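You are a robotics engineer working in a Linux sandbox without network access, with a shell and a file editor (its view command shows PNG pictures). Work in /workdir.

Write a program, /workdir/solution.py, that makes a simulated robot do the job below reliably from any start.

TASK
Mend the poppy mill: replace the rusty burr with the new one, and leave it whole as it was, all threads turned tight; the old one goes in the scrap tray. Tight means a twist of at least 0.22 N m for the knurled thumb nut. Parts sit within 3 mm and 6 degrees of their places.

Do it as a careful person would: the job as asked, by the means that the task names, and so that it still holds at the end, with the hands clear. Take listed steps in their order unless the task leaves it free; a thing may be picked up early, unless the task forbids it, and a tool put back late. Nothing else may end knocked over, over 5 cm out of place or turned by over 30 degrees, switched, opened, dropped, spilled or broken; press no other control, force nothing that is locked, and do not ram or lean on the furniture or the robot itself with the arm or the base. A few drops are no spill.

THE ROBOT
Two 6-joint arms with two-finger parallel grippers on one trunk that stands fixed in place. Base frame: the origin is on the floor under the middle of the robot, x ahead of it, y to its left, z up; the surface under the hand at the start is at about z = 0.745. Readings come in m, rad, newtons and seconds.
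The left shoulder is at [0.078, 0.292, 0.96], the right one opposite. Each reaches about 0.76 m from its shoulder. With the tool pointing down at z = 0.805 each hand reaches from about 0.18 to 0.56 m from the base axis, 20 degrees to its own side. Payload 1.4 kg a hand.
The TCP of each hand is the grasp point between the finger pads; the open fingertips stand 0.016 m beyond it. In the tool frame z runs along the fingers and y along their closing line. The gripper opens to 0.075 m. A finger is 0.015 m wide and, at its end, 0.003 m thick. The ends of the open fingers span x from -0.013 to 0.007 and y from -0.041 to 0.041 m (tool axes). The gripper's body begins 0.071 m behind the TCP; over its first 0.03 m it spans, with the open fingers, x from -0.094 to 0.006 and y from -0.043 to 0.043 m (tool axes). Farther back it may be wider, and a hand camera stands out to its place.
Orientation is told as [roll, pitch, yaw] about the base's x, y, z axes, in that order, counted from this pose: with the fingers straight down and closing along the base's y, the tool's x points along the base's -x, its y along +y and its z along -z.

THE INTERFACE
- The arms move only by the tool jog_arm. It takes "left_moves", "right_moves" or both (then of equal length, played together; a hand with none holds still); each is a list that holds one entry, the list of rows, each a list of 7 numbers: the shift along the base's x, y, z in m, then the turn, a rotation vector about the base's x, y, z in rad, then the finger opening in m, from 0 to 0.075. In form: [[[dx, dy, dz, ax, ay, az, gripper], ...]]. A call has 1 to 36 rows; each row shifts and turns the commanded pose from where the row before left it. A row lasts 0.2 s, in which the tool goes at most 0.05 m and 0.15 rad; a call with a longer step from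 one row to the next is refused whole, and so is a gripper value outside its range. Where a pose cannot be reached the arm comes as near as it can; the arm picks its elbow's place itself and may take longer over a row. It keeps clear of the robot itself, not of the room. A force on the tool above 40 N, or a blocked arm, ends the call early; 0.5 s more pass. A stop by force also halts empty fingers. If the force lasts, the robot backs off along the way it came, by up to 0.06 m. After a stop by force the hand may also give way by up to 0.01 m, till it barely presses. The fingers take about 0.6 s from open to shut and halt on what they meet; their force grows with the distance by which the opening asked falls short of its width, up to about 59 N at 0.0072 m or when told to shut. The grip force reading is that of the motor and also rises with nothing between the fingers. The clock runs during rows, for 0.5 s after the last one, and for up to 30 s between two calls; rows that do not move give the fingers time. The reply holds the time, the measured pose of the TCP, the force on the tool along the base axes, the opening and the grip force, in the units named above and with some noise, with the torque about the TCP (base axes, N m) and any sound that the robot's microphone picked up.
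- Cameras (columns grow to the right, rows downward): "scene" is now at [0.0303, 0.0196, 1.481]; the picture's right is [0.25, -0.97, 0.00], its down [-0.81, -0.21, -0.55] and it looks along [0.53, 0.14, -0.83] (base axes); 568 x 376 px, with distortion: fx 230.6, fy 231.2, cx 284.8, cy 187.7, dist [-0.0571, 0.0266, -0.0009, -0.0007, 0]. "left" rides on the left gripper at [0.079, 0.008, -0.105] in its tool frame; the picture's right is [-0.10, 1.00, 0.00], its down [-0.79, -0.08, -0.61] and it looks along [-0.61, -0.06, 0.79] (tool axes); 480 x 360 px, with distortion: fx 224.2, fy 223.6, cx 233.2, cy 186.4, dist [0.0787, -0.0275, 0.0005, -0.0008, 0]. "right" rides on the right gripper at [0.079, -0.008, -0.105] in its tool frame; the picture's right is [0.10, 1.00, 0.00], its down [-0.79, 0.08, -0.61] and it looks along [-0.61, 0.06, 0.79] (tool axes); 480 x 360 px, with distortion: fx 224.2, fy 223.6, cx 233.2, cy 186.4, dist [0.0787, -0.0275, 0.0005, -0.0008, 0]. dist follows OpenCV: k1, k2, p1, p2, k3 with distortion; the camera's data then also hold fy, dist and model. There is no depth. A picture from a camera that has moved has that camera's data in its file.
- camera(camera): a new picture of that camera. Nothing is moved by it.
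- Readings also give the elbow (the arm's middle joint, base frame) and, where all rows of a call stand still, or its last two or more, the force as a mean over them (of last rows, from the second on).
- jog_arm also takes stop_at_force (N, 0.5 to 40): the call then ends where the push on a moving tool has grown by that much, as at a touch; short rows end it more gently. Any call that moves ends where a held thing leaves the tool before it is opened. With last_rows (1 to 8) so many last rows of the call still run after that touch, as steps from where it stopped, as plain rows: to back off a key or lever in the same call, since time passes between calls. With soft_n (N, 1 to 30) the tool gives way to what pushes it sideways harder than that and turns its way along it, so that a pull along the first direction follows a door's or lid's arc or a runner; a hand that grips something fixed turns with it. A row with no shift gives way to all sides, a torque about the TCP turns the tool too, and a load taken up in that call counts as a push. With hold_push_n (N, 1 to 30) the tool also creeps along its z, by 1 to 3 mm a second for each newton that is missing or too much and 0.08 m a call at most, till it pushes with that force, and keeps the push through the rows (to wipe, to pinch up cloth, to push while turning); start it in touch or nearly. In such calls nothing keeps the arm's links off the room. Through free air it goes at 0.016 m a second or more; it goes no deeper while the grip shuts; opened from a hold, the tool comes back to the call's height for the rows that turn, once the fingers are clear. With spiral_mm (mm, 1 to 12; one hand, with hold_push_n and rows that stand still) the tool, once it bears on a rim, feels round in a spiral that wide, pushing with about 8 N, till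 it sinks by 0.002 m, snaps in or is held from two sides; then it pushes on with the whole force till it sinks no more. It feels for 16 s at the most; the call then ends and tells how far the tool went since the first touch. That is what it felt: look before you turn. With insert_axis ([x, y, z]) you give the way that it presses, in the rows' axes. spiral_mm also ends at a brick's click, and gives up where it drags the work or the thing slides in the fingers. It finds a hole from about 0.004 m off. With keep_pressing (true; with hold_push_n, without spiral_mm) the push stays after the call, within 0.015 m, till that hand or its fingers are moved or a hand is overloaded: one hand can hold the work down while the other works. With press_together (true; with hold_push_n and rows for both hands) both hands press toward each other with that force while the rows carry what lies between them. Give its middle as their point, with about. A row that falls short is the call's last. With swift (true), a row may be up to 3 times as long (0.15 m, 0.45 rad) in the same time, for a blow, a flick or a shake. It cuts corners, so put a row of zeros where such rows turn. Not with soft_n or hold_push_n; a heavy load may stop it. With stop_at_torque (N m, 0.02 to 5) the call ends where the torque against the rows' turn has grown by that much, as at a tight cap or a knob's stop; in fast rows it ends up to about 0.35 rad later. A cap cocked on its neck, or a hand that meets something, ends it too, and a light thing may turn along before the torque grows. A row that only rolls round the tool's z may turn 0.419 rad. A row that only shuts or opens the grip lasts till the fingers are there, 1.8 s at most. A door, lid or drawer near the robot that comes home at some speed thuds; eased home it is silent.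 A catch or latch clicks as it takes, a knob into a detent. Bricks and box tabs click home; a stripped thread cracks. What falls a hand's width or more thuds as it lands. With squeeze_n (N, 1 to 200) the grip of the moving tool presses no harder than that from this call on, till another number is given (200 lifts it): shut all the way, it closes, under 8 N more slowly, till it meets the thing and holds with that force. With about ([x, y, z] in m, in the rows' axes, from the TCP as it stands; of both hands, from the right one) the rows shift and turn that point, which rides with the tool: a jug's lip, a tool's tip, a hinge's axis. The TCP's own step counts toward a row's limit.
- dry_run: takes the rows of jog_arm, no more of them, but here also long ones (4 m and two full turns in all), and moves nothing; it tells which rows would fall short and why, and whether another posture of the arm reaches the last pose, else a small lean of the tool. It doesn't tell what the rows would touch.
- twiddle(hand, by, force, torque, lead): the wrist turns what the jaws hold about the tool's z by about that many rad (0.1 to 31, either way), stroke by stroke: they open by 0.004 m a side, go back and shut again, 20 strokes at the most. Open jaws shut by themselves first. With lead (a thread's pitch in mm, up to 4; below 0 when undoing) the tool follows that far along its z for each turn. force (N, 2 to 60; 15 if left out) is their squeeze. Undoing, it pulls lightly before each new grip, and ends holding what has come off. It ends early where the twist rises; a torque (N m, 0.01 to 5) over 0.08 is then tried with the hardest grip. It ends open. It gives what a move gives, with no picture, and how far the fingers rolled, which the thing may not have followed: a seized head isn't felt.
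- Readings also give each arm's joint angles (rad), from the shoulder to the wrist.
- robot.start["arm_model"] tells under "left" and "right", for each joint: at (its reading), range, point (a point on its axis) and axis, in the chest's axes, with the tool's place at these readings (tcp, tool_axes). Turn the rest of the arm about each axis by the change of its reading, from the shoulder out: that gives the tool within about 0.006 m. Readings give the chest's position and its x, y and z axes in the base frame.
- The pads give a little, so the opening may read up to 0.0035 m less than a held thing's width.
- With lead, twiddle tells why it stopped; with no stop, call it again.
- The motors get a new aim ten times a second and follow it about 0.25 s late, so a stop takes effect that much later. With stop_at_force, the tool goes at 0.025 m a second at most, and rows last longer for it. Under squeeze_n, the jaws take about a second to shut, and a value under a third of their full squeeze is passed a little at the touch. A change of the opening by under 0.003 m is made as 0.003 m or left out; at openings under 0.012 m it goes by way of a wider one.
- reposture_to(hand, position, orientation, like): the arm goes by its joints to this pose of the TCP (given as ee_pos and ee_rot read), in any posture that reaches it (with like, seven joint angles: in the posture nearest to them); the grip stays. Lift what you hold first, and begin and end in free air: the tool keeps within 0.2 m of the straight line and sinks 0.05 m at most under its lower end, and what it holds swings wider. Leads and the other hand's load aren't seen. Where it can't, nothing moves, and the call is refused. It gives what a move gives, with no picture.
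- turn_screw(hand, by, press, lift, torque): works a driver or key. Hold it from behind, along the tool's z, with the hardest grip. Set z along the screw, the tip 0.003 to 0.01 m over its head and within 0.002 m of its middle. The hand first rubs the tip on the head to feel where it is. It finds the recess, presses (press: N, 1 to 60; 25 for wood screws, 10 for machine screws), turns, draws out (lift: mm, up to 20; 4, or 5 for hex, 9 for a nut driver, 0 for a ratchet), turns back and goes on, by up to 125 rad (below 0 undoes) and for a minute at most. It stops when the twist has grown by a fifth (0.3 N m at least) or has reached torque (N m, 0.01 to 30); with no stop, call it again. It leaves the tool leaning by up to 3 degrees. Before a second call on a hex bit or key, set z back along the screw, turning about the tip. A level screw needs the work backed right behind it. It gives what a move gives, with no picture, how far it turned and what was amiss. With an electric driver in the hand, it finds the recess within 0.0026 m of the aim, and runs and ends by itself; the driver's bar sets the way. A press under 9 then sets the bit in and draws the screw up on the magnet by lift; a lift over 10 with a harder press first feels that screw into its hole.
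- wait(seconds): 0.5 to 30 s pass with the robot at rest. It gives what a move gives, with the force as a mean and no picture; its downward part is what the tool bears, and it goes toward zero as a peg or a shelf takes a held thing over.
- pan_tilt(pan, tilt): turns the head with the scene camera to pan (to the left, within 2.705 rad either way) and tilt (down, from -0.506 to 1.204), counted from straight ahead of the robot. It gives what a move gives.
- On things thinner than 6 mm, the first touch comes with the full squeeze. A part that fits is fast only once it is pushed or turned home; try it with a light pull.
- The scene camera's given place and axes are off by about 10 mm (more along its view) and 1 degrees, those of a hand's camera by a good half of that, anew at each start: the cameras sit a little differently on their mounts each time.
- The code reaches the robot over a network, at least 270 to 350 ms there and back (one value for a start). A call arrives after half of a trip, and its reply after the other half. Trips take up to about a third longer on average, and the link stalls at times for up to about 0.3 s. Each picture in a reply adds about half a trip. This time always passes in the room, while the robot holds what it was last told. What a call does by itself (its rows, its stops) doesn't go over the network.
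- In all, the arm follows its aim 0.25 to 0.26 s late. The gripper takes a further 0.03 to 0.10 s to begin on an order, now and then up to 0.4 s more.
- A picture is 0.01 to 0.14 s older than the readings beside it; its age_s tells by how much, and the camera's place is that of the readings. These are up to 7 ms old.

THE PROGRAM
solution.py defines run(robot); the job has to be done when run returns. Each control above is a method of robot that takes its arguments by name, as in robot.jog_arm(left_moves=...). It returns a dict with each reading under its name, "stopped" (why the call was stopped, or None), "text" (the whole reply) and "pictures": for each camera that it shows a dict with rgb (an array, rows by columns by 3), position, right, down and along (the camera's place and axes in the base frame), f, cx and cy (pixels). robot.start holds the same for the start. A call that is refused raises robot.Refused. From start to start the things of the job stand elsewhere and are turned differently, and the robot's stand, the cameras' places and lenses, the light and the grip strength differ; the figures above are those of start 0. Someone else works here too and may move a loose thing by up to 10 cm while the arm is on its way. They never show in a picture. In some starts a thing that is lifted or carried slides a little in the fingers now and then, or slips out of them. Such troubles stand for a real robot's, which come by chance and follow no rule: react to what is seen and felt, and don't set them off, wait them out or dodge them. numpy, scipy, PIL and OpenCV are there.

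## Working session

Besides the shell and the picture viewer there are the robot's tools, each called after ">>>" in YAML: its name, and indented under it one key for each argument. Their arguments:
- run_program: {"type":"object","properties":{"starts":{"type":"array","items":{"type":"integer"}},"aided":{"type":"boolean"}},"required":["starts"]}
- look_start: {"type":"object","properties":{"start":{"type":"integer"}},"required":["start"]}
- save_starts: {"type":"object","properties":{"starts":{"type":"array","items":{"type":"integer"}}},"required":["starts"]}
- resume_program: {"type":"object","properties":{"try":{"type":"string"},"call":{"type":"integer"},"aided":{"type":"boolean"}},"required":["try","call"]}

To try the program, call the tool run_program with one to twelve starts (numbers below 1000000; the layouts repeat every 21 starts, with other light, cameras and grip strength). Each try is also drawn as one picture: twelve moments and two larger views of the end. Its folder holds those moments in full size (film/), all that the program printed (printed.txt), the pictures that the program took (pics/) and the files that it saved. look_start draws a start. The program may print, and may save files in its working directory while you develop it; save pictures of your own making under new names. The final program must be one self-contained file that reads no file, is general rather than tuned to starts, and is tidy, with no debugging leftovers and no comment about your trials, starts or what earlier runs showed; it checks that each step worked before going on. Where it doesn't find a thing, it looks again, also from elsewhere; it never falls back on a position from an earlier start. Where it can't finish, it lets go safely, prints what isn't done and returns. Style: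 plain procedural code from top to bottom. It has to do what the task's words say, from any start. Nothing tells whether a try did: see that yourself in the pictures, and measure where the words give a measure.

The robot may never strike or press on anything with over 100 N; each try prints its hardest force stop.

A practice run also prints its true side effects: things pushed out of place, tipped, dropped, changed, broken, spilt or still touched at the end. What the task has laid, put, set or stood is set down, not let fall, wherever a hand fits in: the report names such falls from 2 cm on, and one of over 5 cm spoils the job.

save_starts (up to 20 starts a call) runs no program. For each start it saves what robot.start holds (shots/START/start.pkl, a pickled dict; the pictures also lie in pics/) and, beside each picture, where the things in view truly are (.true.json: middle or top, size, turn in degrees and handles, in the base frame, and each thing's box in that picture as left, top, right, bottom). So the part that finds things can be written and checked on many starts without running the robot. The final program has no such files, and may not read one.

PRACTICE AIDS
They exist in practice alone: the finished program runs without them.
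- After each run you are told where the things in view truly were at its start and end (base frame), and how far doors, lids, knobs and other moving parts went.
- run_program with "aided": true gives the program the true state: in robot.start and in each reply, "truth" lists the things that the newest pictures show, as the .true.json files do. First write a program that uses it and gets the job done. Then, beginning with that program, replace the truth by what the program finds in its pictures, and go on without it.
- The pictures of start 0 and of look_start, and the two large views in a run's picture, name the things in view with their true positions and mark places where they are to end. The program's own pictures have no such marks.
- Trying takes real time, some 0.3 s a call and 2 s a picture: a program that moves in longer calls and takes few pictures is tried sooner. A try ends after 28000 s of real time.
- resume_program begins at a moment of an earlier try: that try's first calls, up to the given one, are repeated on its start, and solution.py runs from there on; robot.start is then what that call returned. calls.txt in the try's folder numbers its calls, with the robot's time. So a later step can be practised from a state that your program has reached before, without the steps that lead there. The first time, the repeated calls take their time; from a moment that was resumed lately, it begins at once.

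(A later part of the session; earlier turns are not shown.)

```bash
cd /workdir; sed -n 401,730p src/d_steps.py; cat hooks.py
```

```text
        for spot in free_spots(part, part.p):
            for next_yaw, _ in attitudes(arm, part, spot, sideways(arm, spot, [lean])[:2]):
                choices = ahead(arm, spot, [held_lean(arm)])
                if key:
                    lay = next_yaw - yaw + key[0] - yaw_of(part.R) + yaw_of(arm.R)
                    choices = [(lay + extra, held_lean(arm)) for extra in np.arange(0, 6, key[1])]
                for lay_yaw, _ in attitudes(arm, part, spot, choices):
                    yield spot, lay_yaw

    for _ in range(3):
        if pick_up(arm, part, suitable):
            return
        if not pick_up(arm, part, lambda: any_attitude(arm, part)):
            break
        view = look(arm)
        if sight_held(arm, view) and part is world.new:
            measure_held_yaw(view)
        set_down(arm, *first(better_spots(), f"lay the {part.name} within reach"))
    raise Trouble(f"the {part.name} is out of reach")


def measure_held_yaw(view):
    arm = world.left
    if measure_yaw(view, arm.part, 15 * DEG):
        arm.hold_R = arm.R.T @ arm.part.R


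def thread_on(part, yaw):
    """Get the held part over the tip of the axle: look at both, then feel round the best guess."""
    arm, foot = world.left, world.foot
    radius = part.bands[:, 2].max()
    offsets = [(radius + 0.014) * heading(yaw)] + [(radius + 0.025) * heading(yaw + side * np.pi / 2) for side in (1, -1)]
    poses = [held_pose(arm, foot.p + offset + (AXLE_TOP + 0.009) * UP, yaw) for offset in offsets + [np.zeros(3)]]
    travel(arm, *first((pose for pose in poses if joints_for(arm, *pose)[1] > 0.01), "reach the axle"))
    view = check_mill(arm)
    if part is world.new:
        measure_yaw(masked(view, [part, altered(mill_shape(), bands=mill_shape().bands[-1:])]), foot, 15 * DEG)
    if part in (world.new, world.runner):
        measure_held_yaw(view)
    above = (AXLE_TOP + 0.006) * UP
    go(arm, *held_pose(arm, foot.p + above + 0.002 * UP, yaw), step=0.02)
    for offset in np.r_[np.zeros((2, 3)), circle(6) * 1.7 * MM, circle(10) * 3.2 * MM]:
        for _ in range(2):
            check_mill(arm)
            miss = foot.p + offset + above - part.p
            if norm(miss) > 0.005 or norm(part.R[:2, 2]) > 2 * DEG:
                go(arm, *held_pose(arm, foot.p + offset + above, yaw), step=0.01)
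            nudge(arm, arm.p + foot.p + offset + above - part.p, 0.5 * MM, 2.5 * MM)
            if norm(miss[:2]) < 0.004:
                break
        for _ in range(4):
            height = part.p[2]
            dip(arm, max(height - AXLE_TOP, 0) + 0.007, push=2.5)
            if part.p[2] > height - MM or part.p[2] < AXLE_TOP - 0.005:
                break
        if part.p[2] < AXLE_TOP - 0.005:
            return
        dip(arm, part.p[2] - above[2], push=-1)
    raise Trouble(f"the {part.name} does not go onto the axle")


def lower(height, yaw):
    """Slide the held part down the axle, to about a height, till it bears on something."""
    arm = world.left
    if arm.part.p[2] > height + 0.016:
        go(arm, *held_pose(arm, world.foot.p + (height + 0.008) * UP, yaw), step=0.015, free=False)
    go(arm, *held_pose(arm, world.foot.p + height * UP, yaw), step=0.004, push=3)
    press(arm, 8)


def try_on_pins(seat, yaw):
    """Hold the part above its pins, turn it to a yaw and work it down. Gives the height at which it stays."""
    arm, above = world.left, world.foot.p + (seat + PIN + 0.008) * UP
    rising = arm.part.p[2] < above[2]
    go(arm, *held_pose(arm, above, yaw_of(arm.R)), step=0.005 if rising else 0.015, push=-3 * rising, free=False)
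    go(arm, *held_pose(arm, above, yaw), free=False)
    lower(seat + 0.002, yaw)
    rock(arm, 12)
    press(arm, 8)
    return arm.part.p[2]


def drop_onto_pins(seat, yaw):
    """The held part is first set on top of its pins, turned out of line, so that the drop onto them
    can be told from that height."""
    arm, above = world.left, world.foot.p + (seat + PIN + 0.008) * UP
    rooms = {extra: joints_for(arm, *held_pose(arm, above, yaw + extra * DEG))[1] for extra in (0, 3, -3, 6, -6, 9, -9, 14, -14)}
    on_pins = try_on_pins(seat, yaw + max((14, -14), key=rooms.get) * DEG)
    for extra in (extra * DEG for extra, room in rooms.items() if room > -0.03):
        height = try_on_pins(seat, yaw + extra)
        if height < on_pins - 0.6 * PIN:
            return
        on_pins = max(on_pins, height)
    raise Trouble(f"the {arm.part.name} does not drop onto its pins")


def slide_home(part, seat):
    arm, key = world.left, keyed_yaw(part)
    yaw = yaw_of(arm.R) + (wrap(key[0] - yaw_of(part.R), key[1]) if key else 0)
    if part in (world.new, world.hopper):
        return drop_onto_pins(seat, yaw)
    lower(seat, yaw)
    for push in (16, 24, 30):
        if part.p[2] < seat + 0.006 and (part is not world.cap or world.cap_fast):
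            return
        rock(arm, push)
    raise Trouble(f"the {part.name} does not go home")


def put_on(part):
    """Put a part on the mill. One that has slipped down the axle is gripped there and set home."""
    arm, seat = world.left, loose_seat(part)
    if part.place == "mill":
        grip_on_mill(part)
    else:
        yaw, lean = mill_attitude(part)
        fetch(part, yaw, lean)
        thread_on(part, yaw)
    slide_home(part, seat)
    release(arm, "mill", world.foot.p + seat * UP)
    go(arm, above_seat(part), arm.R, step=0.02)
    view = check_mill(arm)
    if part is world.runner:
        part.R = turn(world.crank_yaw * UP)
        measure_yaw(view, part, 20 * DEG)


def twist(arm):
    """The clockwise torque on what the hand holds, from how far the wrist falls short of its aim."""
    return STIFFNESS[5] * (arm.side * (arm.q + arm.bias - arm.command)[5] - arm.friction[5])


def screw_down():
    arm, nut = world.left, world.nut
    low, high, lean = nut_strokes()
    reach_nut(lean)
    turns = FREE_TURNS - (nut.p[2] - nut.seat) / PITCH
    while turns < FREE_TURNS + 3:
        grip_nut(high, lean)
        yaw, felt = high, 0.0
        while yaw > low + 0.01:
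            safe = 2 * np.pi * (FREE_TURNS - 0.9 - turns)
            step = min(yaw - low, 0.25 if felt > 0.16 else max(safe, 0.8))
            yaw, turns = yaw - step, turns + step / (2 * np.pi)
            nut.p = np.r_[nut.p[:2], max(nut.p[2] - PITCH * step / (2 * np.pi), nut.seat)]
            swing(arm, nut.p + NUT_GRIP * UP, yaw, lean, 0.3, free=False)
            if turns > FREE_TURNS - 1:
                send(arm, [arm.command])
            felt = twist(arm)
            if felt > TWIST:
                set_fingers(arm, opening_for(nut))
                if turns < FREE_TURNS - 2:
                    raise Trouble("the nut binds too high up")
                nut.p = world.foot.p + nut.seat * UP
                return
    raise Trouble("the nut does not get tight")


def finish():
    gaze(world.left, world.foot.p + 0.08 * UP, 0, 15 * DEG, 0.2)
    check_mill(world.left)
    rest(world.left)


# ---------------------------------------------------------------- when a step goes wrong

def on_axle(part):
    return norm((part.p - world.foot.p)[:2]) < 0.007 and part.p[2] < AXLE_TOP


def empty_hand(arm):
    """Set down what the hand holds, on the mill if it is nearly home there, and take the hand away."""
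    part = arm.part
    if part and on_axle(part) and part.p[2] < loose_seat(part) + 0.015:
        press(arm, 5)
        release(arm, "mill", world.foot.p + loose_seat(part) * UP)
    elif part:
        if on_axle(part):
            lift_clear(part, yaw_of(arm.R))
        set_down(arm, *first(parking(arm, part, arm.p), f"set down the {part.name}"))
    set_fingers(arm, max(arm.width, 0.062))
    rest(arm)
    settle(arm)


def let_go(arm):
    """Lower what the hand holds until it bears on anything, open the fingers and take the hand away."""
    for _ in range(10):
        height = arm.p[2]
        if arm.part:
            dip(arm, 0.02, push=4)
        if arm.p[2] > height - 0.005:
            break
    arm.part = None
    set_fingers(arm, WIDE_OPEN)
    rest(arm)


def find_mill():
    """Look at the mill afresh, as it may have been moved or turned. Gives the view."""
    arm = world.left
    gaze(arm, world.foot.p + 0.05 * UP, 0, 10 * DEG, 0.22)
    view = find_on_table(arm, world.foot)
    if world.hopper.place == "mill":
        find_crank([view])
    return view


def find_on_axle(view, part):
    """Whether a lost part has slid down the axle, onto its seat or onto the tips of the pins there."""
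    doubt = np.diag(np.repeat([1.5 * MM, 0.002], 3) ** 2)
    share, height = max((fit(view, altered(part, p=world.foot.p + height * UP, R=np.eye(3), extras=[]), doubt)[0], height)
                        for height in loose_seat(part) + np.array([0, PIN]))
    if share < 0.65:
        return False
    part.place, part.p, part.R = "mill", world.foot.p + height * UP, turn(yaw_of(part.R) * UP)
    world.stack.append(part)
    if part is world.hopper:
        find_crank([view])
    return True


def find_fallen(part):
    """Look for a lost part on the table, first under where it was last held."""
    arm, under = part.holder, part.p * [1, 1, 0]
    spots = sorted(np.mgrid[0.28:0.56:0.26, -0.24:0.54:0.25, 0:1].reshape(3, -1).T, key=lambda spot: norm(spot - under))
    for spot, yaw, reach in [(under, 0, 0.06), (under, 70, 0.12), (under, -70, 0.12)] + [(spot, 0, 0.16) for spot in spots]:
        part.p, part.R, part.doubt = spot, turn(yaw_of(part.R) * UP), 0.02
        if spot[1] * arm.side < -0.15:
            rest(arm)
            arm = world.left if arm is world.right else world.right
        gaze(arm, spot, yaw * DEG, 5 * DEG, 0.21)
        if sight(arm, look(arm), part, reach):
            part.place = "table"
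            return rest(arm)
    part.p = under
    raise Trouble(f"the {part.name} cannot be found")


def recover():
    """Get back to a known state, with the hands empty and every part found."""
    for arm in sorted((world.left, world.right), key=lambda arm: arm.part is None):
        empty_hand(arm)
    if world.crank_yaw is not None:
        view = find_mill()
        for part in world.things:
            if part.place == "lost" and not (norm((part.p - world.foot.p)[:2]) < 0.03 and find_on_axle(view, part)):
                find_fallen(part)


# ---------------------------------------------------------------- the job

def set_up(robot):
    world.robot = robot
    world.left, world.right = make_arm(robot.start, "left", 1), make_arm(robot.start, "right", -1)
    make_things()
    read(robot.start)
    for arm in (world.left, world.right):
        arm.command = arm.q
        p, R, _ = forward(arm, arm.q)
        view = make_view(robot.start["pictures"][arm.name])
        arm.camera_p, arm.camera_R = R.T @ (view.p - p) - GRIP_POINT, R.T @ view.R
        arm.stated_camera_R = arm.camera_R


def survey():
    rest(world.right)
    rest(world.left)
    world.crank_yaw = None
    find_from_head([world.foot, world.new, world.tray])
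    world.foot.R, world.new.doubt, world.tray.doubt = np.eye(3), 0.015, 0.015
    move_mill(world.foot.p)
    world.board = world.new.p
    find_crank(calibrate(world.left, world.foot, 0.195, [(0, 10), (-55, 12), (-105, -12), (50, 12), (105, -20)]))
    world.handover = np.array([0.3, -0.08, 0.0])
    world.handover = first(handover_spots(), "hand over the rusty burr")[0]


def plan():
    """The steps of the job, each with what it acts on and the words for it."""
    parts = [world.runner, world.hopper, world.collar, world.nut, world.cap]
    steps = [(survey, [], "finding the things")]
    steps += [(take_off, [part], f"taking off the {part.name}") for part in parts[::-1] + [world.old]]
    steps += [(scrap_rusty_burr, [], "putting the rusty burr in the scrap tray")]
    steps += [(put_on, [part], f"putting on the {part.name}") for part in [world.new] + parts]
    steps.insert(-1, (screw_down, [], "turning the nut tight"))
    return steps + [(finish, [], "checking the mill")]


def attempt(step, parts):
    """Do a step, up to six times. Tells whether it worked."""
    for number in range(6):
        try:
            if number:
                recover()
            step(*parts)
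            return True
        except (Trouble, world.robot.Refused, np.linalg.LinAlgError) as trouble:
            print(f"Trouble: {trouble}.")
    return False


def give_up(undone):
    print("Not done: " + ", ".join(undone) + ".")
    for arm in sorted((world.left, world.right), key=lambda arm: arm.part is None):
        for way_out in (empty_hand, let_go, let_go):
            try:
                way_out(arm)
                break
            except (Trouble, world.robot.Refused, np.linalg.LinAlgError) as trouble:
                print(f"The {arm.name} hand is not clear yet: {trouble}.")


def run(robot):
    set_up(robot)
    steps = plan()
    for number, (step, parts, _) in enumerate(steps):
        if not attempt(step, parts):
            give_up([words for _, _, words in steps[number:]])
            return
    print("The mill is mended and the rusty burr is in the scrap tray.")
import numpy as np, cv2, os, re
from dev import End
TRUE={'rusty burr':'rusty burr','new burr':'new burr','runner':'dark runner','hopper':'brass hopper','collar':'thrust collar','nut':'knurled thumb nut','cap':'axle cap','mill':'poppy mill foot','scrap tray':'scrap tray'}
HALF={'rusty burr':6,'new burr':6,'runner':10,'hopper':23.5,'collar':6,'nut':7,'cap':8,'mill':76,'scrap tray':11}
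def install(sol,r,f,draw=None,stop=None,data=None):
    sol.print=lambda *a:(print(r.n,*a),print(r.n,'PRINT',*a,file=f,flush=True))
    W=sol.world; depth=[0]
    def log(*a): print(re.sub(r'(?<=\[) +| +(?=\])','',re.sub(' +',' ',' '.join(map(str,[r.n,round(r.t),*a])))),file=f,flush=True)
    r.log=log; sol.log=log
    def name(x):
        if hasattr(x,'name'): return x.name
        if isinstance(x,np.ndarray) and x.shape==(3,): return str((x*1000).round())
        if isinstance(x,(float,np.floating)): return '%.3f'%x
        return str(x) if isinstance(x,(int,str)) else ''
    def vs(thing):
        if thing is None or thing.p is None or W.foot.p is None: return ''
        c=(thing.p+thing.R[:,2]*HALF[thing.name]/1000-W.foot.p)*1000; s=f'{thing.name} {c} yaw={np.degrees(sol.yaw_of(thing.R)):.1f}'+(f' tilt={np.degrees(thing.R[:2,2])}' if thing.place=='hand' else '')
        t=r.seen.get(TRUE[thing.name]); m=r.truth.get('poppy mill foot')
        if t and m and r.reply.get('pictures'): s+=f" ERR={c-(np.array(t['centre'])-np.r_[m['centre'][:2],.745])*1000} true {t['yaw']:.0f},{t['tilt']}"
        return s
    def armst(a): return f'p={(a.p-(W.foot.p if W.foot.p is not None else 0))*1000} yaw={np.degrees(sol.yaw_of(a.R)):.0f} w={a.width*1000:.1f}'
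    def wrap(n,after=None,enter=False):
        if not hasattr(sol,n): return
        fn=getattr(sol,n)
        def g(*a,**k):
            if enter: log('>',n,*[name(x) for x in a]); depth[0]+=1
            if stop and stop==(n,*[name(x) for x in a][:len(stop)-1]): raise End('stop at %s'%(stop,))
            try: out=fn(*a,**k)
            except Exception as e:
                if enter: log('EXC',repr(e))
                raise
            finally: depth[0]-=enter
            if after: after(out,*a,**k)
            return out
        setattr(sol,n,g)
    last={}
    def on_refine(out,view,edges_at,doubt,change,windows): last.update(view=view,edges=edges_at(out[0]),out=out,doubt=doubt)
    def pic(tag,extra=None):
        if draw and 'view' in last:
            v,e=last['view'],last['edges']; im=v.rgb[:,:,::-1].copy(); im[v.mask>0]=im[v.mask>0]*.8+[40,0,0]
            im=cv2.resize(np.clip(im,0,255).astype(np.uint8),None,fx=3,fy=3,interpolation=cv2.INTER_CUBIC)
            uv=e.uv if extra is None else extra
            for u,w in uv:
                if abs(u)<2000 and abs(w)<2000: cv2.circle(im,(int((u+.5)*24-4),int((w+.5)*24-4)),8,(0,255,255) if extra is None else (255,0,255),-1,cv2.LINE_AA,3)
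            c=np.clip((np.percentile(uv,5,0)+np.percentile(uv,95,0))*1.5,0,[1440,1080]) if len(uv) else [720,540]; h=int(np.clip(np.ptp(uv,axis=0).max()*1.5+40,120,540)) if len(uv) else 540
            if im.shape[1]==1440:
                x0=int(np.clip(c[0]-h,0,1440-2*h)); y0=int(np.clip(c[1]-h,0,1080-2*h)); im=cv2.resize(cv2.rotate(im[y0:y0+2*h,x0:x0+2*h],cv2.ROTATE_180),(480,480),interpolation=cv2.INTER_AREA if h>240 else cv2.INTER_CUBIC)
            cv2.imwrite(f'{draw}/{r.n:03d}_{tag}.png',im)
    def res():
        if 'out' not in last: return ''
        c,d,s=last['out']; return f"share={s:.2f} n={len(last['edges'].uv)} d={c[:3]*1000}{np.degrees(c[3:])}"
    def keep(kind,thing,view,arm=None):
        if data is not None and 'view' in last: data.append(dict(kind=kind,n=r.n,view=last['view'],thing=sol.SimpleNamespace(**vars(thing)),mill=W.foot.p,truth=dict(r.seen),arm=arm and sol.SimpleNamespace(**vars(arm)),out=last['out'],doubt=last['doubt']))
    def on_sight(out,arm,view,thing,reach=0):
        mill=thing is W.foot
        log('mill' if mill else 'table',out,res(),last.get('sweep',''),'|',vs(arm.part if mill else thing)); pic('mill' if mill else 'table')
        if out: keep('mill' if mill else 'table',sol.mill_shape() if mill else thing,view,arm)
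        last.clear()
    def on_held(out,arm,view):
        log('held',out,res(),'hold',arm.hold_p*1000,'lean %.1f'%np.degrees(sol.held_lean(arm))); pic('held')
        if out: keep('held',arm.part,view,arm)
        last.clear()
    def on_table(out,view,thing,*a):
        log('table',out,res(),last.get('sweep',''),vs(thing)); pic('table')
        if out: keep('table',thing,view)
        last.clear()
    def on_yaw(out,view,thing,span):
        log('yaw',out,vs(thing)); last.update(view=view,edges=None); pic('yaw_'+thing.name[:3],sol.pixels(view,thing.p+thing.marks[0]@thing.R.T)); last.clear()
    def on_sweep(out,view,thing,reach):
        last['sweep']='sweep=%.2f'%out[0]
        if view.mask.shape[1]!=480:
            t=r.truth.get(TRUE[thing.name]); log('head',thing.name,'%.2f'%out[0],out[1]*1000,t and (out[1][:2]-t['centre'][:2])*1000)
    def on_cam(out,arm): log('camera',out,res(),arm.camera_p*1000); pic('fingers'); last.clear()
    wrap('refine',on_refine); wrap('sweep',on_sweep); wrap('sight',on_sight); wrap('sight_held',on_held); wrap('sight_on_table',on_table); wrap('measure_yaw',on_yaw); wrap('calibrate_camera',on_cam)
    def on_drive(out,arm,path,push=0,**k):
        p=sol.true_pose(arm,path[-1])[0]; log('drive'+(f' push {push}' if push else ''),armst(arm),'miss',(arm.p-p)*1000,'' if not arm.part else f'z={arm.part.p[2]*1000:.1f}',f'F={r.last[arm.name+"_wrist_force"][2]}' if push else '')
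    wrap('drive',on_drive); wrap('nudge',lambda o,arm,p,*a,**k:log('nudge miss',(arm.p-p)*1000)); wrap('set_fingers',lambda o,arm,g:log('fingers',g,armst(arm)))
    def on_press(out,arm,push):
        if r.spy(): log('spy',vs(arm.part),'mill yaw',r.truth['poppy mill foot']['yaw'])
    wrap('press',on_press)
    wrap('creep',lambda o,arm,c,w:log('creep',(c*1000).round(),armst(arm)))
    wrap('try_on_pins',lambda o,seat,yaw:log('pins: %.1f over seat'%((o-seat)*1000)))
    wrap("find_on_axle",lambda o,view,part:log('on axle',o,vs(part)))
    wrap('grasp',lambda o,arm,part:log('grasp',o,'w=%.1f'%(arm.width*1000)))
    wrap('twist',lambda o,arm:log('twist %.2f'%o,'Tz',r.last['left_ft_torque'][2]))
    for n in('survey','calibrate','pull_off','park','set_down','unscrew','scrap_rusty_burr','pick_up','put_on','fetch','thread_on','slide_home','screw_down','find_on_table','find_from_head','recover','finish','take_off','find_mill','find_fallen','find_on_axle','grip_on_mill','loosen','try_on_pins','empty_hand','let_go','reach_down','rock'): wrap(n,enter=True)
```

```bash
cd /workdir; ./go.sh "spy=True"; cat solution.py; df -h /workdir | tail -1; du -sh runs
```

```text
import sys
sys.path.insert(0,'/workdir')
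import dev

def run(robot):
    dev.run(robot,spy=True)
/dev/vda        252G  3.5G   78G   5% /
1.8G	runs
```

>>> run_program:
  starts: [2,3,11,12,18,19,21,22,25,26,29,30]
  aided: true

```text
start 2: the program ran to its end; ended at 838 s after 467 calls; force stops 0; side effects: none; picture: runs/037_start2/film.png
truly, at the start (base frame, m): poppy mill foot middle [0.309, 0.133, 0.821], turned -77.0 degrees; new burr middle [0.524, 0.298, 0.757], turned -91.0 degrees; dark runner middle [0.309, 0.132, 0.809], turned -77.0 degrees; brass hopper middle [0.309, 0.132, 0.837], turned -77.0 degrees; mill crank middle [0.317, 0.1, 0.868], turned -77.0 degrees; knurled thumb nut middle [0.309, 0.133, 0.88], turned -77.0 degrees; axle cap middle [0.309, 0.133, 0.896], turned -77.0 degrees; rusty burr middle [0.309, 0.132, 0.793], turned -77.0 degrees; scrap top [0.498, -0.144, 0.749], turned -95.0 degrees; serviette middle [0.544, -0.413, 0.766], its own corners [[0.512, -0.391, 0.746], [0.521, -0.497, 0.746], [0.634, -0.413, 0.757], [0.534, -0.316, 0.746]], 22% lying open; scrap tray middle [0.498, -0.144, 0.756], turned -95.0 degrees; spares board middle [0.524, 0.298, 0.75], turned -91.0 degrees
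truly, at the end (base frame, m): poppy mill foot middle [0.309, 0.133, 0.821], turned -77.0 degrees; new burr middle [0.309, 0.133, 0.793], turned -79.0 degrees; dark runner middle [0.309, 0.133, 0.809], turned -76.0 degrees; brass hopper middle [0.31, 0.133, 0.837], turned -76.0 degrees; mill crank middle [0.316, 0.1, 0.868], turned -79.0 degrees; thrust collar middle [0.31, 0.133, 0.867], turned -80.0 degrees; knurled thumb nut middle [0.309, 0.133, 0.88], turned -41.0 degrees; axle cap middle [0.309, 0.133, 0.896], turned -73.0 degrees; rusty burr middle [0.501, -0.145, 0.755], turned 156.0 degrees; scrap top [0.498, -0.144, 0.749], turned -95.0 degrees; serviette middle [0.544, -0.413, 0.766], its own corners [[0.512, -0.391, 0.746], [0.521, -0.497, 0.746], [0.634, -0.413, 0.757], [0.534, -0.316, 0.746]], 22% lying open; spares board middle [0.524, 0.298, 0.75], turned -91.0 degrees
467 The mill is mended and the rusty burr is in the scrap tray.
calls 467 t 837.4 real 2043

start 3: the program ran to its end; ended at 1145 s after 679 calls; force stops 0; side effects: none; picture: runs/037_start3/film.png
truly, at the start (base frame, m): poppy mill foot middle [0.486, 0.23, 0.821], turned -114.0 degrees; new burr middle [0.553, 0.46, 0.757], turned 147.0 degrees; dark runner middle [0.486, 0.23, 0.809], turned -114.0 degrees; brass hopper middle [0.486, 0.23, 0.837], turned -114.0 degrees; mill crank middle [0.473, 0.199, 0.868], turned -114.0 degrees; thrust collar middle [0.486, 0.23, 0.867], turned -114.0 degrees; knurled thumb nut middle [0.486, 0.23, 0.88], turned -114.0 degrees; axle cap middle [0.486, 0.23, 0.896], turned -114.0 degrees; rusty burr middle [0.486, 0.23, 0.793], turned -114.0 degrees; scrap top [0.496, -0.053, 0.749], turned -81.0 degrees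; serviette middle [0.544, -0.313, 0.766], its own corners [[0.512, -0.291, 0.746], [0.521, -0.397, 0.746], [0.634, -0.313, 0.757], [0.534, -0.216, 0.746]], 22% lying open; scrap tray middle [0.496, -0.053, 0.756], turned -81.0 degrees; spares board middle [0.528, 0.442, 0.75], turned -105.0 degrees
truly, at the end (base frame, m): poppy mill foot middle [0.486, 0.23, 0.821], turned -114.0 degrees; new burr middle [0.486, 0.23, 0.793], turned 65.0 degrees; dark runner middle [0.486, 0.23, 0.809], turned -113.0 degrees; brass hopper middle [0.486, 0.23, 0.837], turned -114.0 degrees; mill crank middle [0.472, 0.2, 0.868], turned -116.0 degrees; thrust collar middle [0.487, 0.23, 0.867], turned -122.0 degrees; knurled thumb nut middle [0.486, 0.23, 0.88], turned -41.0 degrees; axle cap middle [0.486, 0.23, 0.896], turned -112.0 degrees; rusty burr middle [0.5, -0.055, 0.755], turned 167.0 degrees; scrap top [0.496, -0.053, 0.749], turned -81.0 degrees; spares board middle [0.528, 0.443, 0.75], turned -105.0 degrees; serviette middle [0.544, -0.313, 0.766], its own corners [[0.512, -0.291, 0.746], [0.521, -0.397, 0.746], [0.634, -0.313, 0.757], [0.534, -0.216, 0.746]], 22% lying open
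285 Trouble: the hopper slipped out of the fingers.
301 Trouble: the left arm was stopped.
311 Trouble: the left arm was stopped.
679 The mill is mended and the rusty burr is in the scrap tray.
calls 679 t 1144.6 real 2807

start 11: the program ran to its end; ended at 929 s after 499 calls; force stops 0; side effects: none; picture: runs/037_start11/film.png
truly, at the start (base frame, m): poppy mill foot middle [0.453, 0.112, 0.821], turned -26.0 degrees; new burr middle [0.549, 0.317, 0.757], turned -103.0 degrees; dark runner middle [0.453, 0.112, 0.809], turned -26.0 degrees; brass hopper middle [0.453, 0.112, 0.837], turned -26.0 degrees; mill crank middle [0.483, 0.097, 0.868], turned -26.0 degrees; thrust collar middle [0.453, 0.112, 0.867], turned -26.0 degrees; knurled thumb nut middle [0.453, 0.112, 0.88], turned -26.0 degrees; axle cap middle [0.453, 0.112, 0.896], turned -26.0 degrees; rusty burr middle [0.453, 0.112, 0.793], turned -26.0 degrees; scrap top [0.582, -0.133, 0.749], turned -67.0 degrees; spares board middle [0.549, 0.317, 0.75], turned -103.0 degrees; scrap tray middle [0.582, -0.133, 0.756], turned -67.0 degrees
truly, at the end (base frame, m): poppy mill foot middle [0.452, 0.112, 0.821], turned -26.0 degrees; new burr middle [0.452, 0.112, 0.793], turned 154.0 degrees; dark runner middle [0.452, 0.112, 0.809], turned -23.0 degrees; brass hopper middle [0.452, 0.112, 0.837], turned -21.0 degrees; mill crank middle [0.483, 0.099, 0.868], turned -23.0 degrees; thrust collar middle [0.452, 0.112, 0.867], turned -33.0 degrees; knurled thumb nut middle [0.452, 0.112, 0.88], turned 46.0 degrees; axle cap middle [0.452, 0.112, 0.896], turned -26.0 degrees; rusty burr middle [0.585, -0.135, 0.755], turned -80.0 degrees; scrap top [0.582, -0.133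, 0.749], turned -67.0 degrees; serviette middle [0.544, -0.413, 0.766], its own corners [[0.512, -0.391, 0.746], [0.521, -0.497, 0.746], [0.634, -0.413, 0.757], [0.534, -0.316, 0.746]], 22% lying open; spares board middle [0.549, 0.317, 0.75], turned -103.0 degrees; blue shorts middle [0.589, 0.625, 0.78], its own corners (two of the hem, then the upper outer ends) [[0.548, 0.633, 0.746], [0.56, 0.534, 0.746], [0.671, 0.525, 0.75], [0.702, 0.653, 0.748]], the middle of its top edge [0.617, 0.561, 0.746], 18% lying open
499 The mill is mended and the rusty burr is in the scrap tray.
calls 499 t 928.7 real 2176

start 12: the program ran to its end; ended at 1109 s after 669 calls; force stops 0; side effects: none; picture: runs/037_start12/film.png
truly, at the start (base frame, m): poppy mill foot middle [0.44, -0.034, 0.821], turned -52.0 degrees; new burr middle [0.54, 0.156, 0.757], turned -119.0 degrees; dark runner middle [0.44, -0.034, 0.809], turned -52.0 degrees; brass hopper middle [0.44, -0.034, 0.837], turned -52.0 degrees; mill crank middle [0.461, -0.06, 0.868], turned -52.0 degrees; thrust collar middle [0.44, -0.034, 0.867], turned -52.0 degrees; knurled thumb nut middle [0.44, -0.034, 0.88], turned -52.0 degrees; axle cap middle [0.44, -0.034, 0.896], turned -52.0 degrees; rusty burr middle [0.44, -0.034, 0.793], turned -52.0 degrees; scrap top [0.558, -0.236, 0.749], turned -73.0 degrees; scrap tray middle [0.558, -0.236, 0.756], turned -73.0 degrees; spares board middle [0.527, 0.182, 0.75], turned -99.0 degrees; serviette middle [0.544, -0.513, 0.766], its own corners [[0.512, -0.491, 0.746], [0.52, -0.598, 0.746], [0.634, -0.513, 0.757], [0.534, -0.416, 0.746]], 22% lying open
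truly, at the end (base frame, m): poppy mill foot middle [0.44, -0.034, 0.821], turned -52.0 degrees; new burr middle [0.44, -0.033, 0.793], turned 128.0 degrees; dark runner middle [0.44, -0.033, 0.809], turned -51.0 degrees; brass hopper middle [0.44, -0.034, 0.837], turned -51.0 degrees; mill crank middle [0.46, -0.06, 0.868], turned -53.0 degrees; thrust collar middle [0.44, -0.033, 0.867], turned -56.0 degrees; knurled thumb nut middle [0.44, -0.034, 0.88], turned -132.0 degrees; axle cap middle [0.44, -0.034, 0.896], turned -52.0 degrees; rusty burr middle [0.56, -0.238, 0.755], turned 180.0 degrees; scrap top [0.558, -0.236, 0.749], turned -73.0 degrees; serviette middle [0.544, -0.513, 0.766], its own corners [[0.512, -0.491, 0.746], [0.52, -0.598, 0.746], [0.634, -0.513, 0.757], [0.534, -0.416, 0.746]], 22% lying open; blue shorts middle [0.589, 0.525, 0.78], its own corners (two of the hem, then the upper outer ends) [[0.548, 0.533, 0.746], [0.56, 0.434, 0.746], [0.671, 0.424, 0.75], [0.702, 0.553, 0.748]], the middle of its top edge [0.618, 0.461, 0.746], 18% lying open
669 The mill is mended and the rusty burr is in the scrap tray.
calls 669 t 1108.5 real 2589

start 18: the program ran to its end; ended at 914 s after 551 calls; force stops 0; side effects: none; picture: runs/037_start18/film.png
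truly, at the start (base frame, m): poppy mill foot middle [0.442, 0.155, 0.821], turned -100.0 degrees; new burr middle [0.526, 0.353, 0.757], turned -96.0 degrees; dark runner middle [0.442, 0.154, 0.809], turned -100.0 degrees; brass hopper middle [0.442, 0.154, 0.837], turned -100.0 degrees; mill crank middle [0.436, 0.122, 0.868], turned -100.0 degrees; knurled thumb nut middle [0.442, 0.155, 0.88], turned -100.0 degrees; axle cap middle [0.442, 0.155, 0.896], turned -100.0 degrees; rusty burr middle [0.442, 0.154, 0.793], turned -100.0 degrees; scrap top [0.51, -0.009, 0.749], turned -84.0 degrees; serviette middle [0.544, -0.363, 0.766], its own corners [[0.512, -0.341, 0.746], [0.521, -0.447, 0.746], [0.634, -0.363, 0.757], [0.534, -0.266, 0.746]], 22% lying open; scrap tray middle [0.51, -0.009, 0.756], turned -84.0 degrees; spares board middle [0.523, 0.33, 0.75], turned -95.0 degrees
truly, at the end (base frame, m): poppy mill foot middle [0.442, 0.154, 0.821], turned -100.0 degrees; new burr middle [0.442, 0.154, 0.793], turned -101.0 degrees; dark runner middle [0.442, 0.155, 0.809], turned -100.0 degrees; brass hopper middle [0.442, 0.155, 0.837], turned -103.0 degrees; mill crank middle [0.434, 0.123, 0.868], turned -105.0 degrees; thrust collar middle [0.442, 0.155, 0.867], turned -105.0 degrees; knurled thumb nut middle [0.442, 0.154, 0.88], turned -26.0 degrees; axle cap middle [0.442, 0.154, 0.896], turned -98.0 degrees; rusty burr middle [0.512, -0.008, 0.755], turned 179.0 degrees; scrap top [0.51, -0.009, 0.749], turned -84.0 degrees; spares board middle [0.538, 0.331, 0.75], turned -80.0 degrees; serviette middle [0.544, -0.363, 0.766], its own corners [[0.512, -0.341, 0.746], [0.521, -0.447, 0.746], [0.634, -0.363, 0.757], [0.534, -0.266, 0.746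]], 22% lying open
551 The mill is mended and the rusty burr is in the scrap tray.
calls 551 t 913.6 real 2203

start 19: the program ran to its end; ended at 1043 s after 600 calls; force stops 0; side effects: none; picture: runs/037_start19/film.png
truly, at the start (base frame, m): poppy mill foot middle [0.466, 0.15, 0.821], turned -126.0 degrees; dark runner middle [0.466, 0.15, 0.809], turned -126.0 degrees; brass hopper middle [0.466, 0.15, 0.837], turned -126.0 degrees; mill crank middle [0.446, 0.123, 0.868], turned -126.0 degrees; thrust collar middle [0.466, 0.15, 0.867], turned -126.0 degrees; knurled thumb nut middle [0.466, 0.15, 0.88], turned -126.0 degrees; axle cap middle [0.466, 0.15, 0.896], turned -126.0 degrees; rusty burr middle [0.466, 0.15, 0.793], turned -126.0 degrees; scrap top [0.533, -0.072, 0.749], turned -78.0 degrees; serviette middle [0.544, -0.363, 0.766], its own corners [[0.512, -0.341, 0.746], [0.521, -0.447, 0.746], [0.634, -0.363, 0.757], [0.534, -0.266, 0.746]], 22% lying open; scrap tray middle [0.533, -0.072, 0.756], turned -78.0 degrees; spares board middle [0.552, 0.376, 0.75], turned -95.0 degrees
truly, at the end (base frame, m): poppy mill foot middle [0.466, 0.15, 0.821], turned -126.0 degrees; new burr middle [0.465, 0.15, 0.793], turned -126.0 degrees; dark runner middle [0.466, 0.15, 0.809], turned -125.0 degrees; brass hopper middle [0.466, 0.15, 0.837], turned -123.0 degrees; mill crank middle [0.447, 0.123, 0.868], turned -125.0 degrees; thrust collar middle [0.466, 0.15, 0.867], turned -133.0 degrees; knurled thumb nut middle [0.466, 0.15, 0.88], turned -37.0 degrees; axle cap middle [0.466, 0.15, 0.896], turned -124.0 degrees; rusty burr middle [0.534, -0.073, 0.755], turned 178.0 degrees; scrap top [0.534, -0.072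, 0.749], turned -78.0 degrees; serviette middle [0.544, -0.363, 0.766], its own corners [[0.512, -0.341, 0.746], [0.521, -0.447, 0.746], [0.634, -0.363, 0.757], [0.534, -0.266, 0.746]], 22% lying open; spares board middle [0.552, 0.376, 0.75], turned -95.0 degrees
600 The mill is mended and the rusty burr is in the scrap tray.
calls 600 t 1043.1 real 2644

start 21: the program ran to its end; ended at 892 s after 548 calls; force stops 0; side effects: none; picture: runs/037_start21/film.png
truly, at the start (base frame, m): poppy mill foot middle [0.441, 0.165, 0.821], turned -83.0 degrees; new burr middle [0.528, 0.368, 0.757], turned -105.0 degrees; dark runner middle [0.441, 0.165, 0.809], turned -83.0 degrees; brass hopper middle [0.441, 0.165, 0.837], turned -83.0 degrees; mill crank middle [0.445, 0.131, 0.868], turned -83.0 degrees; thrust collar middle [0.441, 0.165, 0.867], turned -83.0 degrees; knurled thumb nut middle [0.441, 0.165, 0.88], turned -83.0 degrees; axle cap middle [0.441, 0.165, 0.896], turned -83.0 degrees; rusty burr middle [0.441, 0.165, 0.793], turned -83.0 degrees; scrap top [0.543, -0.088, 0.749], turned -113.0 degrees; spares board middle [0.528, 0.368, 0.75], turned -105.0 degrees; scrap tray middle [0.543, -0.088, 0.756], turned -113.0 degrees
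truly, at the end (base frame, m): poppy mill foot middle [0.441, 0.165, 0.821], turned -83.0 degrees; new burr middle [0.441, 0.164, 0.793], turned -83.0 degrees; dark runner middle [0.441, 0.165, 0.809], turned -78.0 degrees; brass hopper middle [0.441, 0.165, 0.837], turned -76.0 degrees; mill crank middle [0.448, 0.132, 0.868], turned -78.0 degrees; thrust collar middle [0.442, 0.165, 0.867], turned -85.0 degrees; knurled thumb nut middle [0.441, 0.165, 0.88], turned -157.0 degrees; axle cap middle [0.441, 0.165, 0.896], turned -84.0 degrees; rusty burr middle [0.546, -0.09, 0.755], turned -139.0 degrees; scrap top [0.543, -0.088, 0.749], turned -113.0 degrees; serviette middle [0.544, -0.363, 0.766], its own corners [[0.512, -0.341, 0.746], [0.52, -0.448, 0.746], [0.634, -0.363, 0.757], [0.534, -0.266, 0.746]], 22% lying open; spares board middle [0.528, 0.369, 0.75], turned -105.0 degrees
548 The mill is mended and the rusty burr is in the scrap tray.
calls 548 t 892.1 real 2146

start 22: the program ran to its end; ended at 821 s after 480 calls; force stops 0; side effects: none; picture: runs/037_start22/film.png
truly, at the start (base frame, m): poppy mill foot middle [0.456, 0.171, 0.821], turned -109.0 degrees; new burr middle [0.5, 0.398, 0.757], turned -30.0 degrees; dark runner middle [0.456, 0.171, 0.809], turned -109.0 degrees; brass hopper middle [0.456, 0.171, 0.837], turned -109.0 degrees; mill crank middle [0.445, 0.14, 0.868], turned -109.0 degrees; thrust collar middle [0.456, 0.171, 0.867], turned -109.0 degrees; knurled thumb nut middle [0.456, 0.171, 0.88], turned -109.0 degrees; axle cap middle [0.456, 0.171, 0.896], turned -109.0 degrees; rusty burr middle [0.456, 0.171, 0.793], turned -109.0 degrees; scrap top [0.504, -0.093, 0.749], turned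 -102.0 degrees; scrap tray middle [0.504, -0.093, 0.756], turned -102.0 degrees; spares board middle [0.527, 0.38, 0.75], turned -79.0 degrees
truly, at the end (base frame, m): poppy mill foot middle [0.456, 0.171, 0.821], turned -109.0 degrees; new burr middle [0.456, 0.172, 0.793], turned -110.0 degrees; dark runner middle [0.456, 0.172, 0.809], turned -108.0 degrees; brass hopper middle [0.455, 0.171, 0.837], turned -109.0 degrees; mill crank middle [0.443, 0.14, 0.868], turned -111.0 degrees; thrust collar middle [0.456, 0.171, 0.867], turned -121.0 degrees; knurled thumb nut middle [0.456, 0.171, 0.88], turned -49.0 degrees; axle cap middle [0.456, 0.171, 0.896], turned -108.0 degrees; rusty burr middle [0.506, -0.095, 0.755], turned -165.0 degrees; scrap top [0.504, -0.093, 0.749], turned -102.0 degrees; serviette middle [0.544, -0.363, 0.766], its own corners [[0.512, -0.341, 0.746], [0.52, -0.448, 0.746], [0.634, -0.363, 0.757], [0.534, -0.266, 0.746]], 22% lying open; spares board middle [0.522, 0.375, 0.75], turned -75.0 degrees; blue shorts middle [0.589, 0.675, 0.78], its own corners (two of the hem, then the upper outer ends) [[0.548, 0.683, 0.746], [0.56, 0.584, 0.746], [0.671, 0.574, 0.75], [0.702, 0.703, 0.748]], the middle of its top edge [0.618, 0.611, 0.746], 18% lying open
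480 The mill is mended and the rusty burr is in the scrap tray.
calls 480 t 820.5 real 2032

start 25: the program ran to its end; ended at 405 s after 172 calls; force stops 0; side effects: none; picture: runs/037_start25/film.png
truly, at the start (base frame, m): poppy mill foot middle [0.456, 0.07, 0.821], turned -70.0 degrees; new burr middle [0.541, 0.294, 0.757], turned -143.0 degrees; dark runner middle [0.456, 0.07, 0.809], turned -70.0 degrees; brass hopper middle [0.456, 0.07, 0.837], turned -70.0 degrees; mill crank middle [0.468, 0.038, 0.868], turned -70.0 degrees; thrust collar middle [0.456, 0.07, 0.867], turned -70.0 degrees; knurled thumb nut middle [0.456, 0.07, 0.88], turned -70.0 degrees; axle cap middle [0.456, 0.07, 0.896], turned -70.0 degrees; rusty burr middle [0.456, 0.07, 0.793], turned -70.0 degrees; scrap top [0.506, -0.124, 0.749], turned -77.0 degrees; scrap tray middle [0.506, -0.124, 0.756], turned -77.0 degrees; spares board middle [0.52, 0.3, 0.75], turned -89.0 degrees
truly, at the end (base frame, m): poppy mill foot middle [0.449, 0.071, 0.821], turned -53.0 degrees; new burr middle [0.541, 0.294, 0.757], turned -143.0 degrees; dark runner middle [0.449, 0.072, 0.809], turned -54.0 degrees; brass hopper middle [0.449, 0.072, 0.837], turned -55.0 degrees; mill crank middle [0.468, 0.044, 0.868], turned -55.0 degrees; knurled thumb nut middle [0.449, 0.071, 0.887], turned -110.0 degrees; axle cap middle [0.347, 0.135, 0.753], turned -69.0 degrees; rusty burr middle [0.449, 0.072, 0.793], turned -54.0 degrees; scrap top [0.506, -0.124, 0.749], turned -77.0 degrees; serviette middle [0.544, -0.413, 0.766], its own corners [[0.512, -0.391, 0.746], [0.52, -0.498, 0.746], [0.634, -0.413, 0.757], [0.534, -0.316, 0.746]], 22% lying open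; spares board middle [0.52, 0.3, 0.75], turned -89.0 degrees; blue shorts middle [0.589, 0.625, 0.78], its own corners (two of the hem, then the upper outer ends) [[0.548, 0.633, 0.746], [0.56, 0.534, 0.746], [0.671, 0.524, 0.75], [0.702, 0.653, 0.748]], the middle of its top edge [0.618, 0.561, 0.746], 18% lying open
95 Trouble: the nut does not come loose.
122 Trouble: the mill is not seen where it stood.
133 Trouble: the mill is not seen where it stood.
144 Trouble: the mill is not seen where it stood.
155 Trouble: the mill is not seen where it stood.
166 Trouble: the mill is not seen where it stood.
166 Not done: taking off the nut, taking off the collar, taking off the hopper, taking off the runner, taking off the rusty burr, putting the rusty burr in the scrap tray, putting on the new burr, putting on the runner, putting on the hopper, putting on the collar, putting on the nut, turning the nut tight, putting on the cap, checking the mill.
calls 172 t 405.2 real 986

start 26: the program ran to its end; ended at 1016 s after 620 calls; force stops 0; side effects: none; picture: runs/037_start26/film.png
truly, at the start (base frame, m): poppy mill foot middle [0.504, 0.134, 0.821], turned -103.0 degrees; dark runner middle [0.504, 0.134, 0.809], turned -103.0 degrees; brass hopper middle [0.504, 0.134, 0.837], turned -103.0 degrees; mill crank middle [0.497, 0.101, 0.868], turned -103.0 degrees; thrust collar middle [0.504, 0.134, 0.867], turned -103.0 degrees; knurled thumb nut middle [0.504, 0.134, 0.88], turned -103.0 degrees; axle cap middle [0.504, 0.134, 0.896], turned -103.0 degrees; rusty burr middle [0.504, 0.134, 0.793], turned -103.0 degrees; scrap top [0.536, -0.087, 0.749], turned -65.0 degrees; serviette middle [0.544, -0.363, 0.766], its own corners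 [[0.512, -0.341, 0.746], [0.521, -0.447, 0.746], [0.634, -0.363, 0.757], [0.534, -0.266, 0.746]], 22% lying open; scrap tray middle [0.536, -0.087, 0.756], turned -65.0 degrees; spares board middle [0.534, 0.31, 0.75], turned -107.0 degrees
truly, at the end (base frame, m): poppy mill foot middle [0.504, 0.134, 0.821], turned -102.0 degrees; new burr middle [0.504, 0.134, 0.793], turned -103.0 degrees; dark runner middle [0.504, 0.134, 0.809], turned -101.0 degrees; brass hopper middle [0.504, 0.134, 0.837], turned -101.0 degrees; mill crank middle [0.497, 0.101, 0.868], turned -103.0 degrees; thrust collar middle [0.505, 0.134, 0.867], turned -97.0 degrees; knurled thumb nut middle [0.504, 0.134, 0.88], turned -130.0 degrees; axle cap middle [0.504, 0.134, 0.896], turned -101.0 degrees; rusty burr middle [0.538, -0.089, 0.755], turned 168.0 degrees; scrap top [0.536, -0.086, 0.749], turned -65.0 degrees; serviette middle [0.544, -0.363, 0.766], its own corners [[0.512, -0.341, 0.746], [0.521, -0.447, 0.746], [0.634, -0.363, 0.757], [0.534, -0.266, 0.746]], 22% lying open; spares board middle [0.534, 0.31, 0.75], turned -107.0 degrees
620 The mill is mended and the rusty burr is in the scrap tray.
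calls 620 t 1015.4 real 2647

start 29: the program ran to its end; ended at 1069 s after 619 calls; force stops 0; side effects: none; picture: runs/037_start29/film.png
truly, at the start (base frame, m): poppy mill foot middle [0.45, 0.021, 0.821], turned -88.0 degrees; new burr middle [0.527, 0.227, 0.757], turned -109.0 degrees; dark runner middle [0.45, 0.021, 0.809], turned -88.0 degrees; brass hopper middle [0.45, 0.021, 0.837], turned -88.0 degrees; mill crank middle [0.451, -0.012, 0.868], turned -88.0 degrees; thrust collar middle [0.45, 0.021, 0.867], turned -88.0 degrees; knurled thumb nut middle [0.45, 0.021, 0.88], turned -88.0 degrees; axle cap middle [0.45, 0.021, 0.896], turned -88.0 degrees; rusty burr middle [0.45, 0.021, 0.793], turned -88.0 degrees; scrap top [0.526, -0.201, 0.749], turned -115.0 degrees; scrap tray middle [0.526, -0.201, 0.756], turned -115.0 degrees; spares board middle [0.527, 0.227, 0.75], turned -109.0 degrees
truly, at the end (base frame, m): poppy mill foot middle [0.45, 0.021, 0.821], turned -88.0 degrees; new burr middle [0.45, 0.022, 0.793], turned -87.0 degrees; dark runner middle [0.45, 0.022, 0.809], turned -86.0 degrees; brass hopper middle [0.45, 0.022, 0.837], turned -85.0 degrees; mill crank middle [0.451, -0.012, 0.868], turned -87.0 degrees; thrust collar middle [0.45, 0.022, 0.867], turned -99.0 degrees; knurled thumb nut middle [0.45, 0.021, 0.88], turned -88.0 degrees; axle cap middle [0.45, 0.021, 0.896], turned -87.0 degrees; rusty burr middle [0.525, -0.201, 0.755], turned -165.0 degrees; scrap top [0.526, -0.201, 0.749], turned -115.0 degrees; serviette middle [0.544, -0.463, 0.766], its own corners [[0.512, -0.441, 0.746], [0.52, -0.548, 0.746], [0.634, -0.463, 0.757], [0.534, -0.366, 0.746]], 22% lying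 open; blue shorts middle [0.589, 0.575, 0.78], its own corners (two of the hem, then the upper outer ends) [[0.548, 0.583, 0.746], [0.56, 0.484, 0.746], [0.671, 0.474, 0.75], [0.702, 0.603, 0.748]], the middle of its top edge [0.618, 0.511, 0.746], 18% lying open; spares board middle [0.527, 0.227, 0.75], turned -109.0 degrees
170 Trouble: the runner slipped out of the fingers.
451 Trouble: the nut slipped out of the fingers.
619 The mill is mended and the rusty burr is in the scrap tray.
calls 619 t 1069.3 real 2493

start 30: the program ran to its end; ended at 928 s after 527 calls; force stops 0; side effects: none; picture: runs/037_start30/film.png
truly, at the start (base frame, m): poppy mill foot middle [0.469, 0.048, 0.821], turned -73.0 degrees; new burr middle [0.52, 0.298, 0.757], turned -109.0 degrees; dark runner middle [0.469, 0.048, 0.809], turned -73.0 degrees; brass hopper middle [0.469, 0.048, 0.837], turned -73.0 degrees; mill crank middle [0.479, 0.016, 0.868], turned -73.0 degrees; thrust collar middle [0.469, 0.048, 0.867], turned -73.0 degrees; knurled thumb nut middle [0.469, 0.048, 0.88], turned -73.0 degrees; axle cap middle [0.469, 0.048, 0.896], turned -73.0 degrees; rusty burr middle [0.469, 0.048, 0.793], turned -73.0 degrees; spares board middle [0.52, 0.298, 0.75], turned -109.0 degrees; blue shorts middle [0.589, 0.575, 0.78], its own corners (two of the hem, then the upper outer ends) [[0.548, 0.583, 0.746], [0.56, 0.484, 0.746], [0.671, 0.474, 0.75], [0.702, 0.603, 0.748]], the middle of its top edge [0.618, 0.511, 0.746], 18% lying open; scrap tray middle [0.564, -0.206, 0.756], turned -71.0 degrees
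truly, at the end (base frame, m): poppy mill foot middle [0.469, 0.048, 0.821], turned -73.0 degrees; new burr middle [0.469, 0.049, 0.793], turned -73.0 degrees; dark runner middle [0.469, 0.048, 0.809], turned -71.0 degrees; brass hopper middle [0.468, 0.049, 0.837], turned -72.0 degrees; mill crank middle [0.478, 0.017, 0.868], turned -74.0 degrees; thrust collar middle [0.469, 0.049, 0.867], turned -78.0 degrees; knurled thumb nut middle [0.469, 0.048, 0.88], turned -62.0 degrees; axle cap middle [0.469, 0.048, 0.896], turned -76.0 degrees; rusty burr middle [0.565, -0.209, 0.755], turned -135.0 degrees; scrap top [0.564, -0.206, 0.749], turned -71.0 degrees; serviette middle [0.544, -0.463, 0.766], its own corners [[0.512, -0.441, 0.746], [0.52, -0.548, 0.746], [0.634, -0.463, 0.757], [0.534, -0.366, 0.746]], 22% lying open; spares board middle [0.52, 0.298, 0.75], turned -109.0 degrees; blue shorts middle [0.589, 0.575, 0.78], its own corners (two of the hem, then the upper outer ends) [[0.548, 0.583, 0.746], [0.56, 0.484, 0.746], [0.671, 0.474, 0.75], [0.702, 0.603, 0.748]], the middle of its top edge [0.618, 0.511, 0.746], 18% lying open
527 The mill is mended and the rusty burr is in the scrap tray.
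calls 527 t 928.1 real 2251
```

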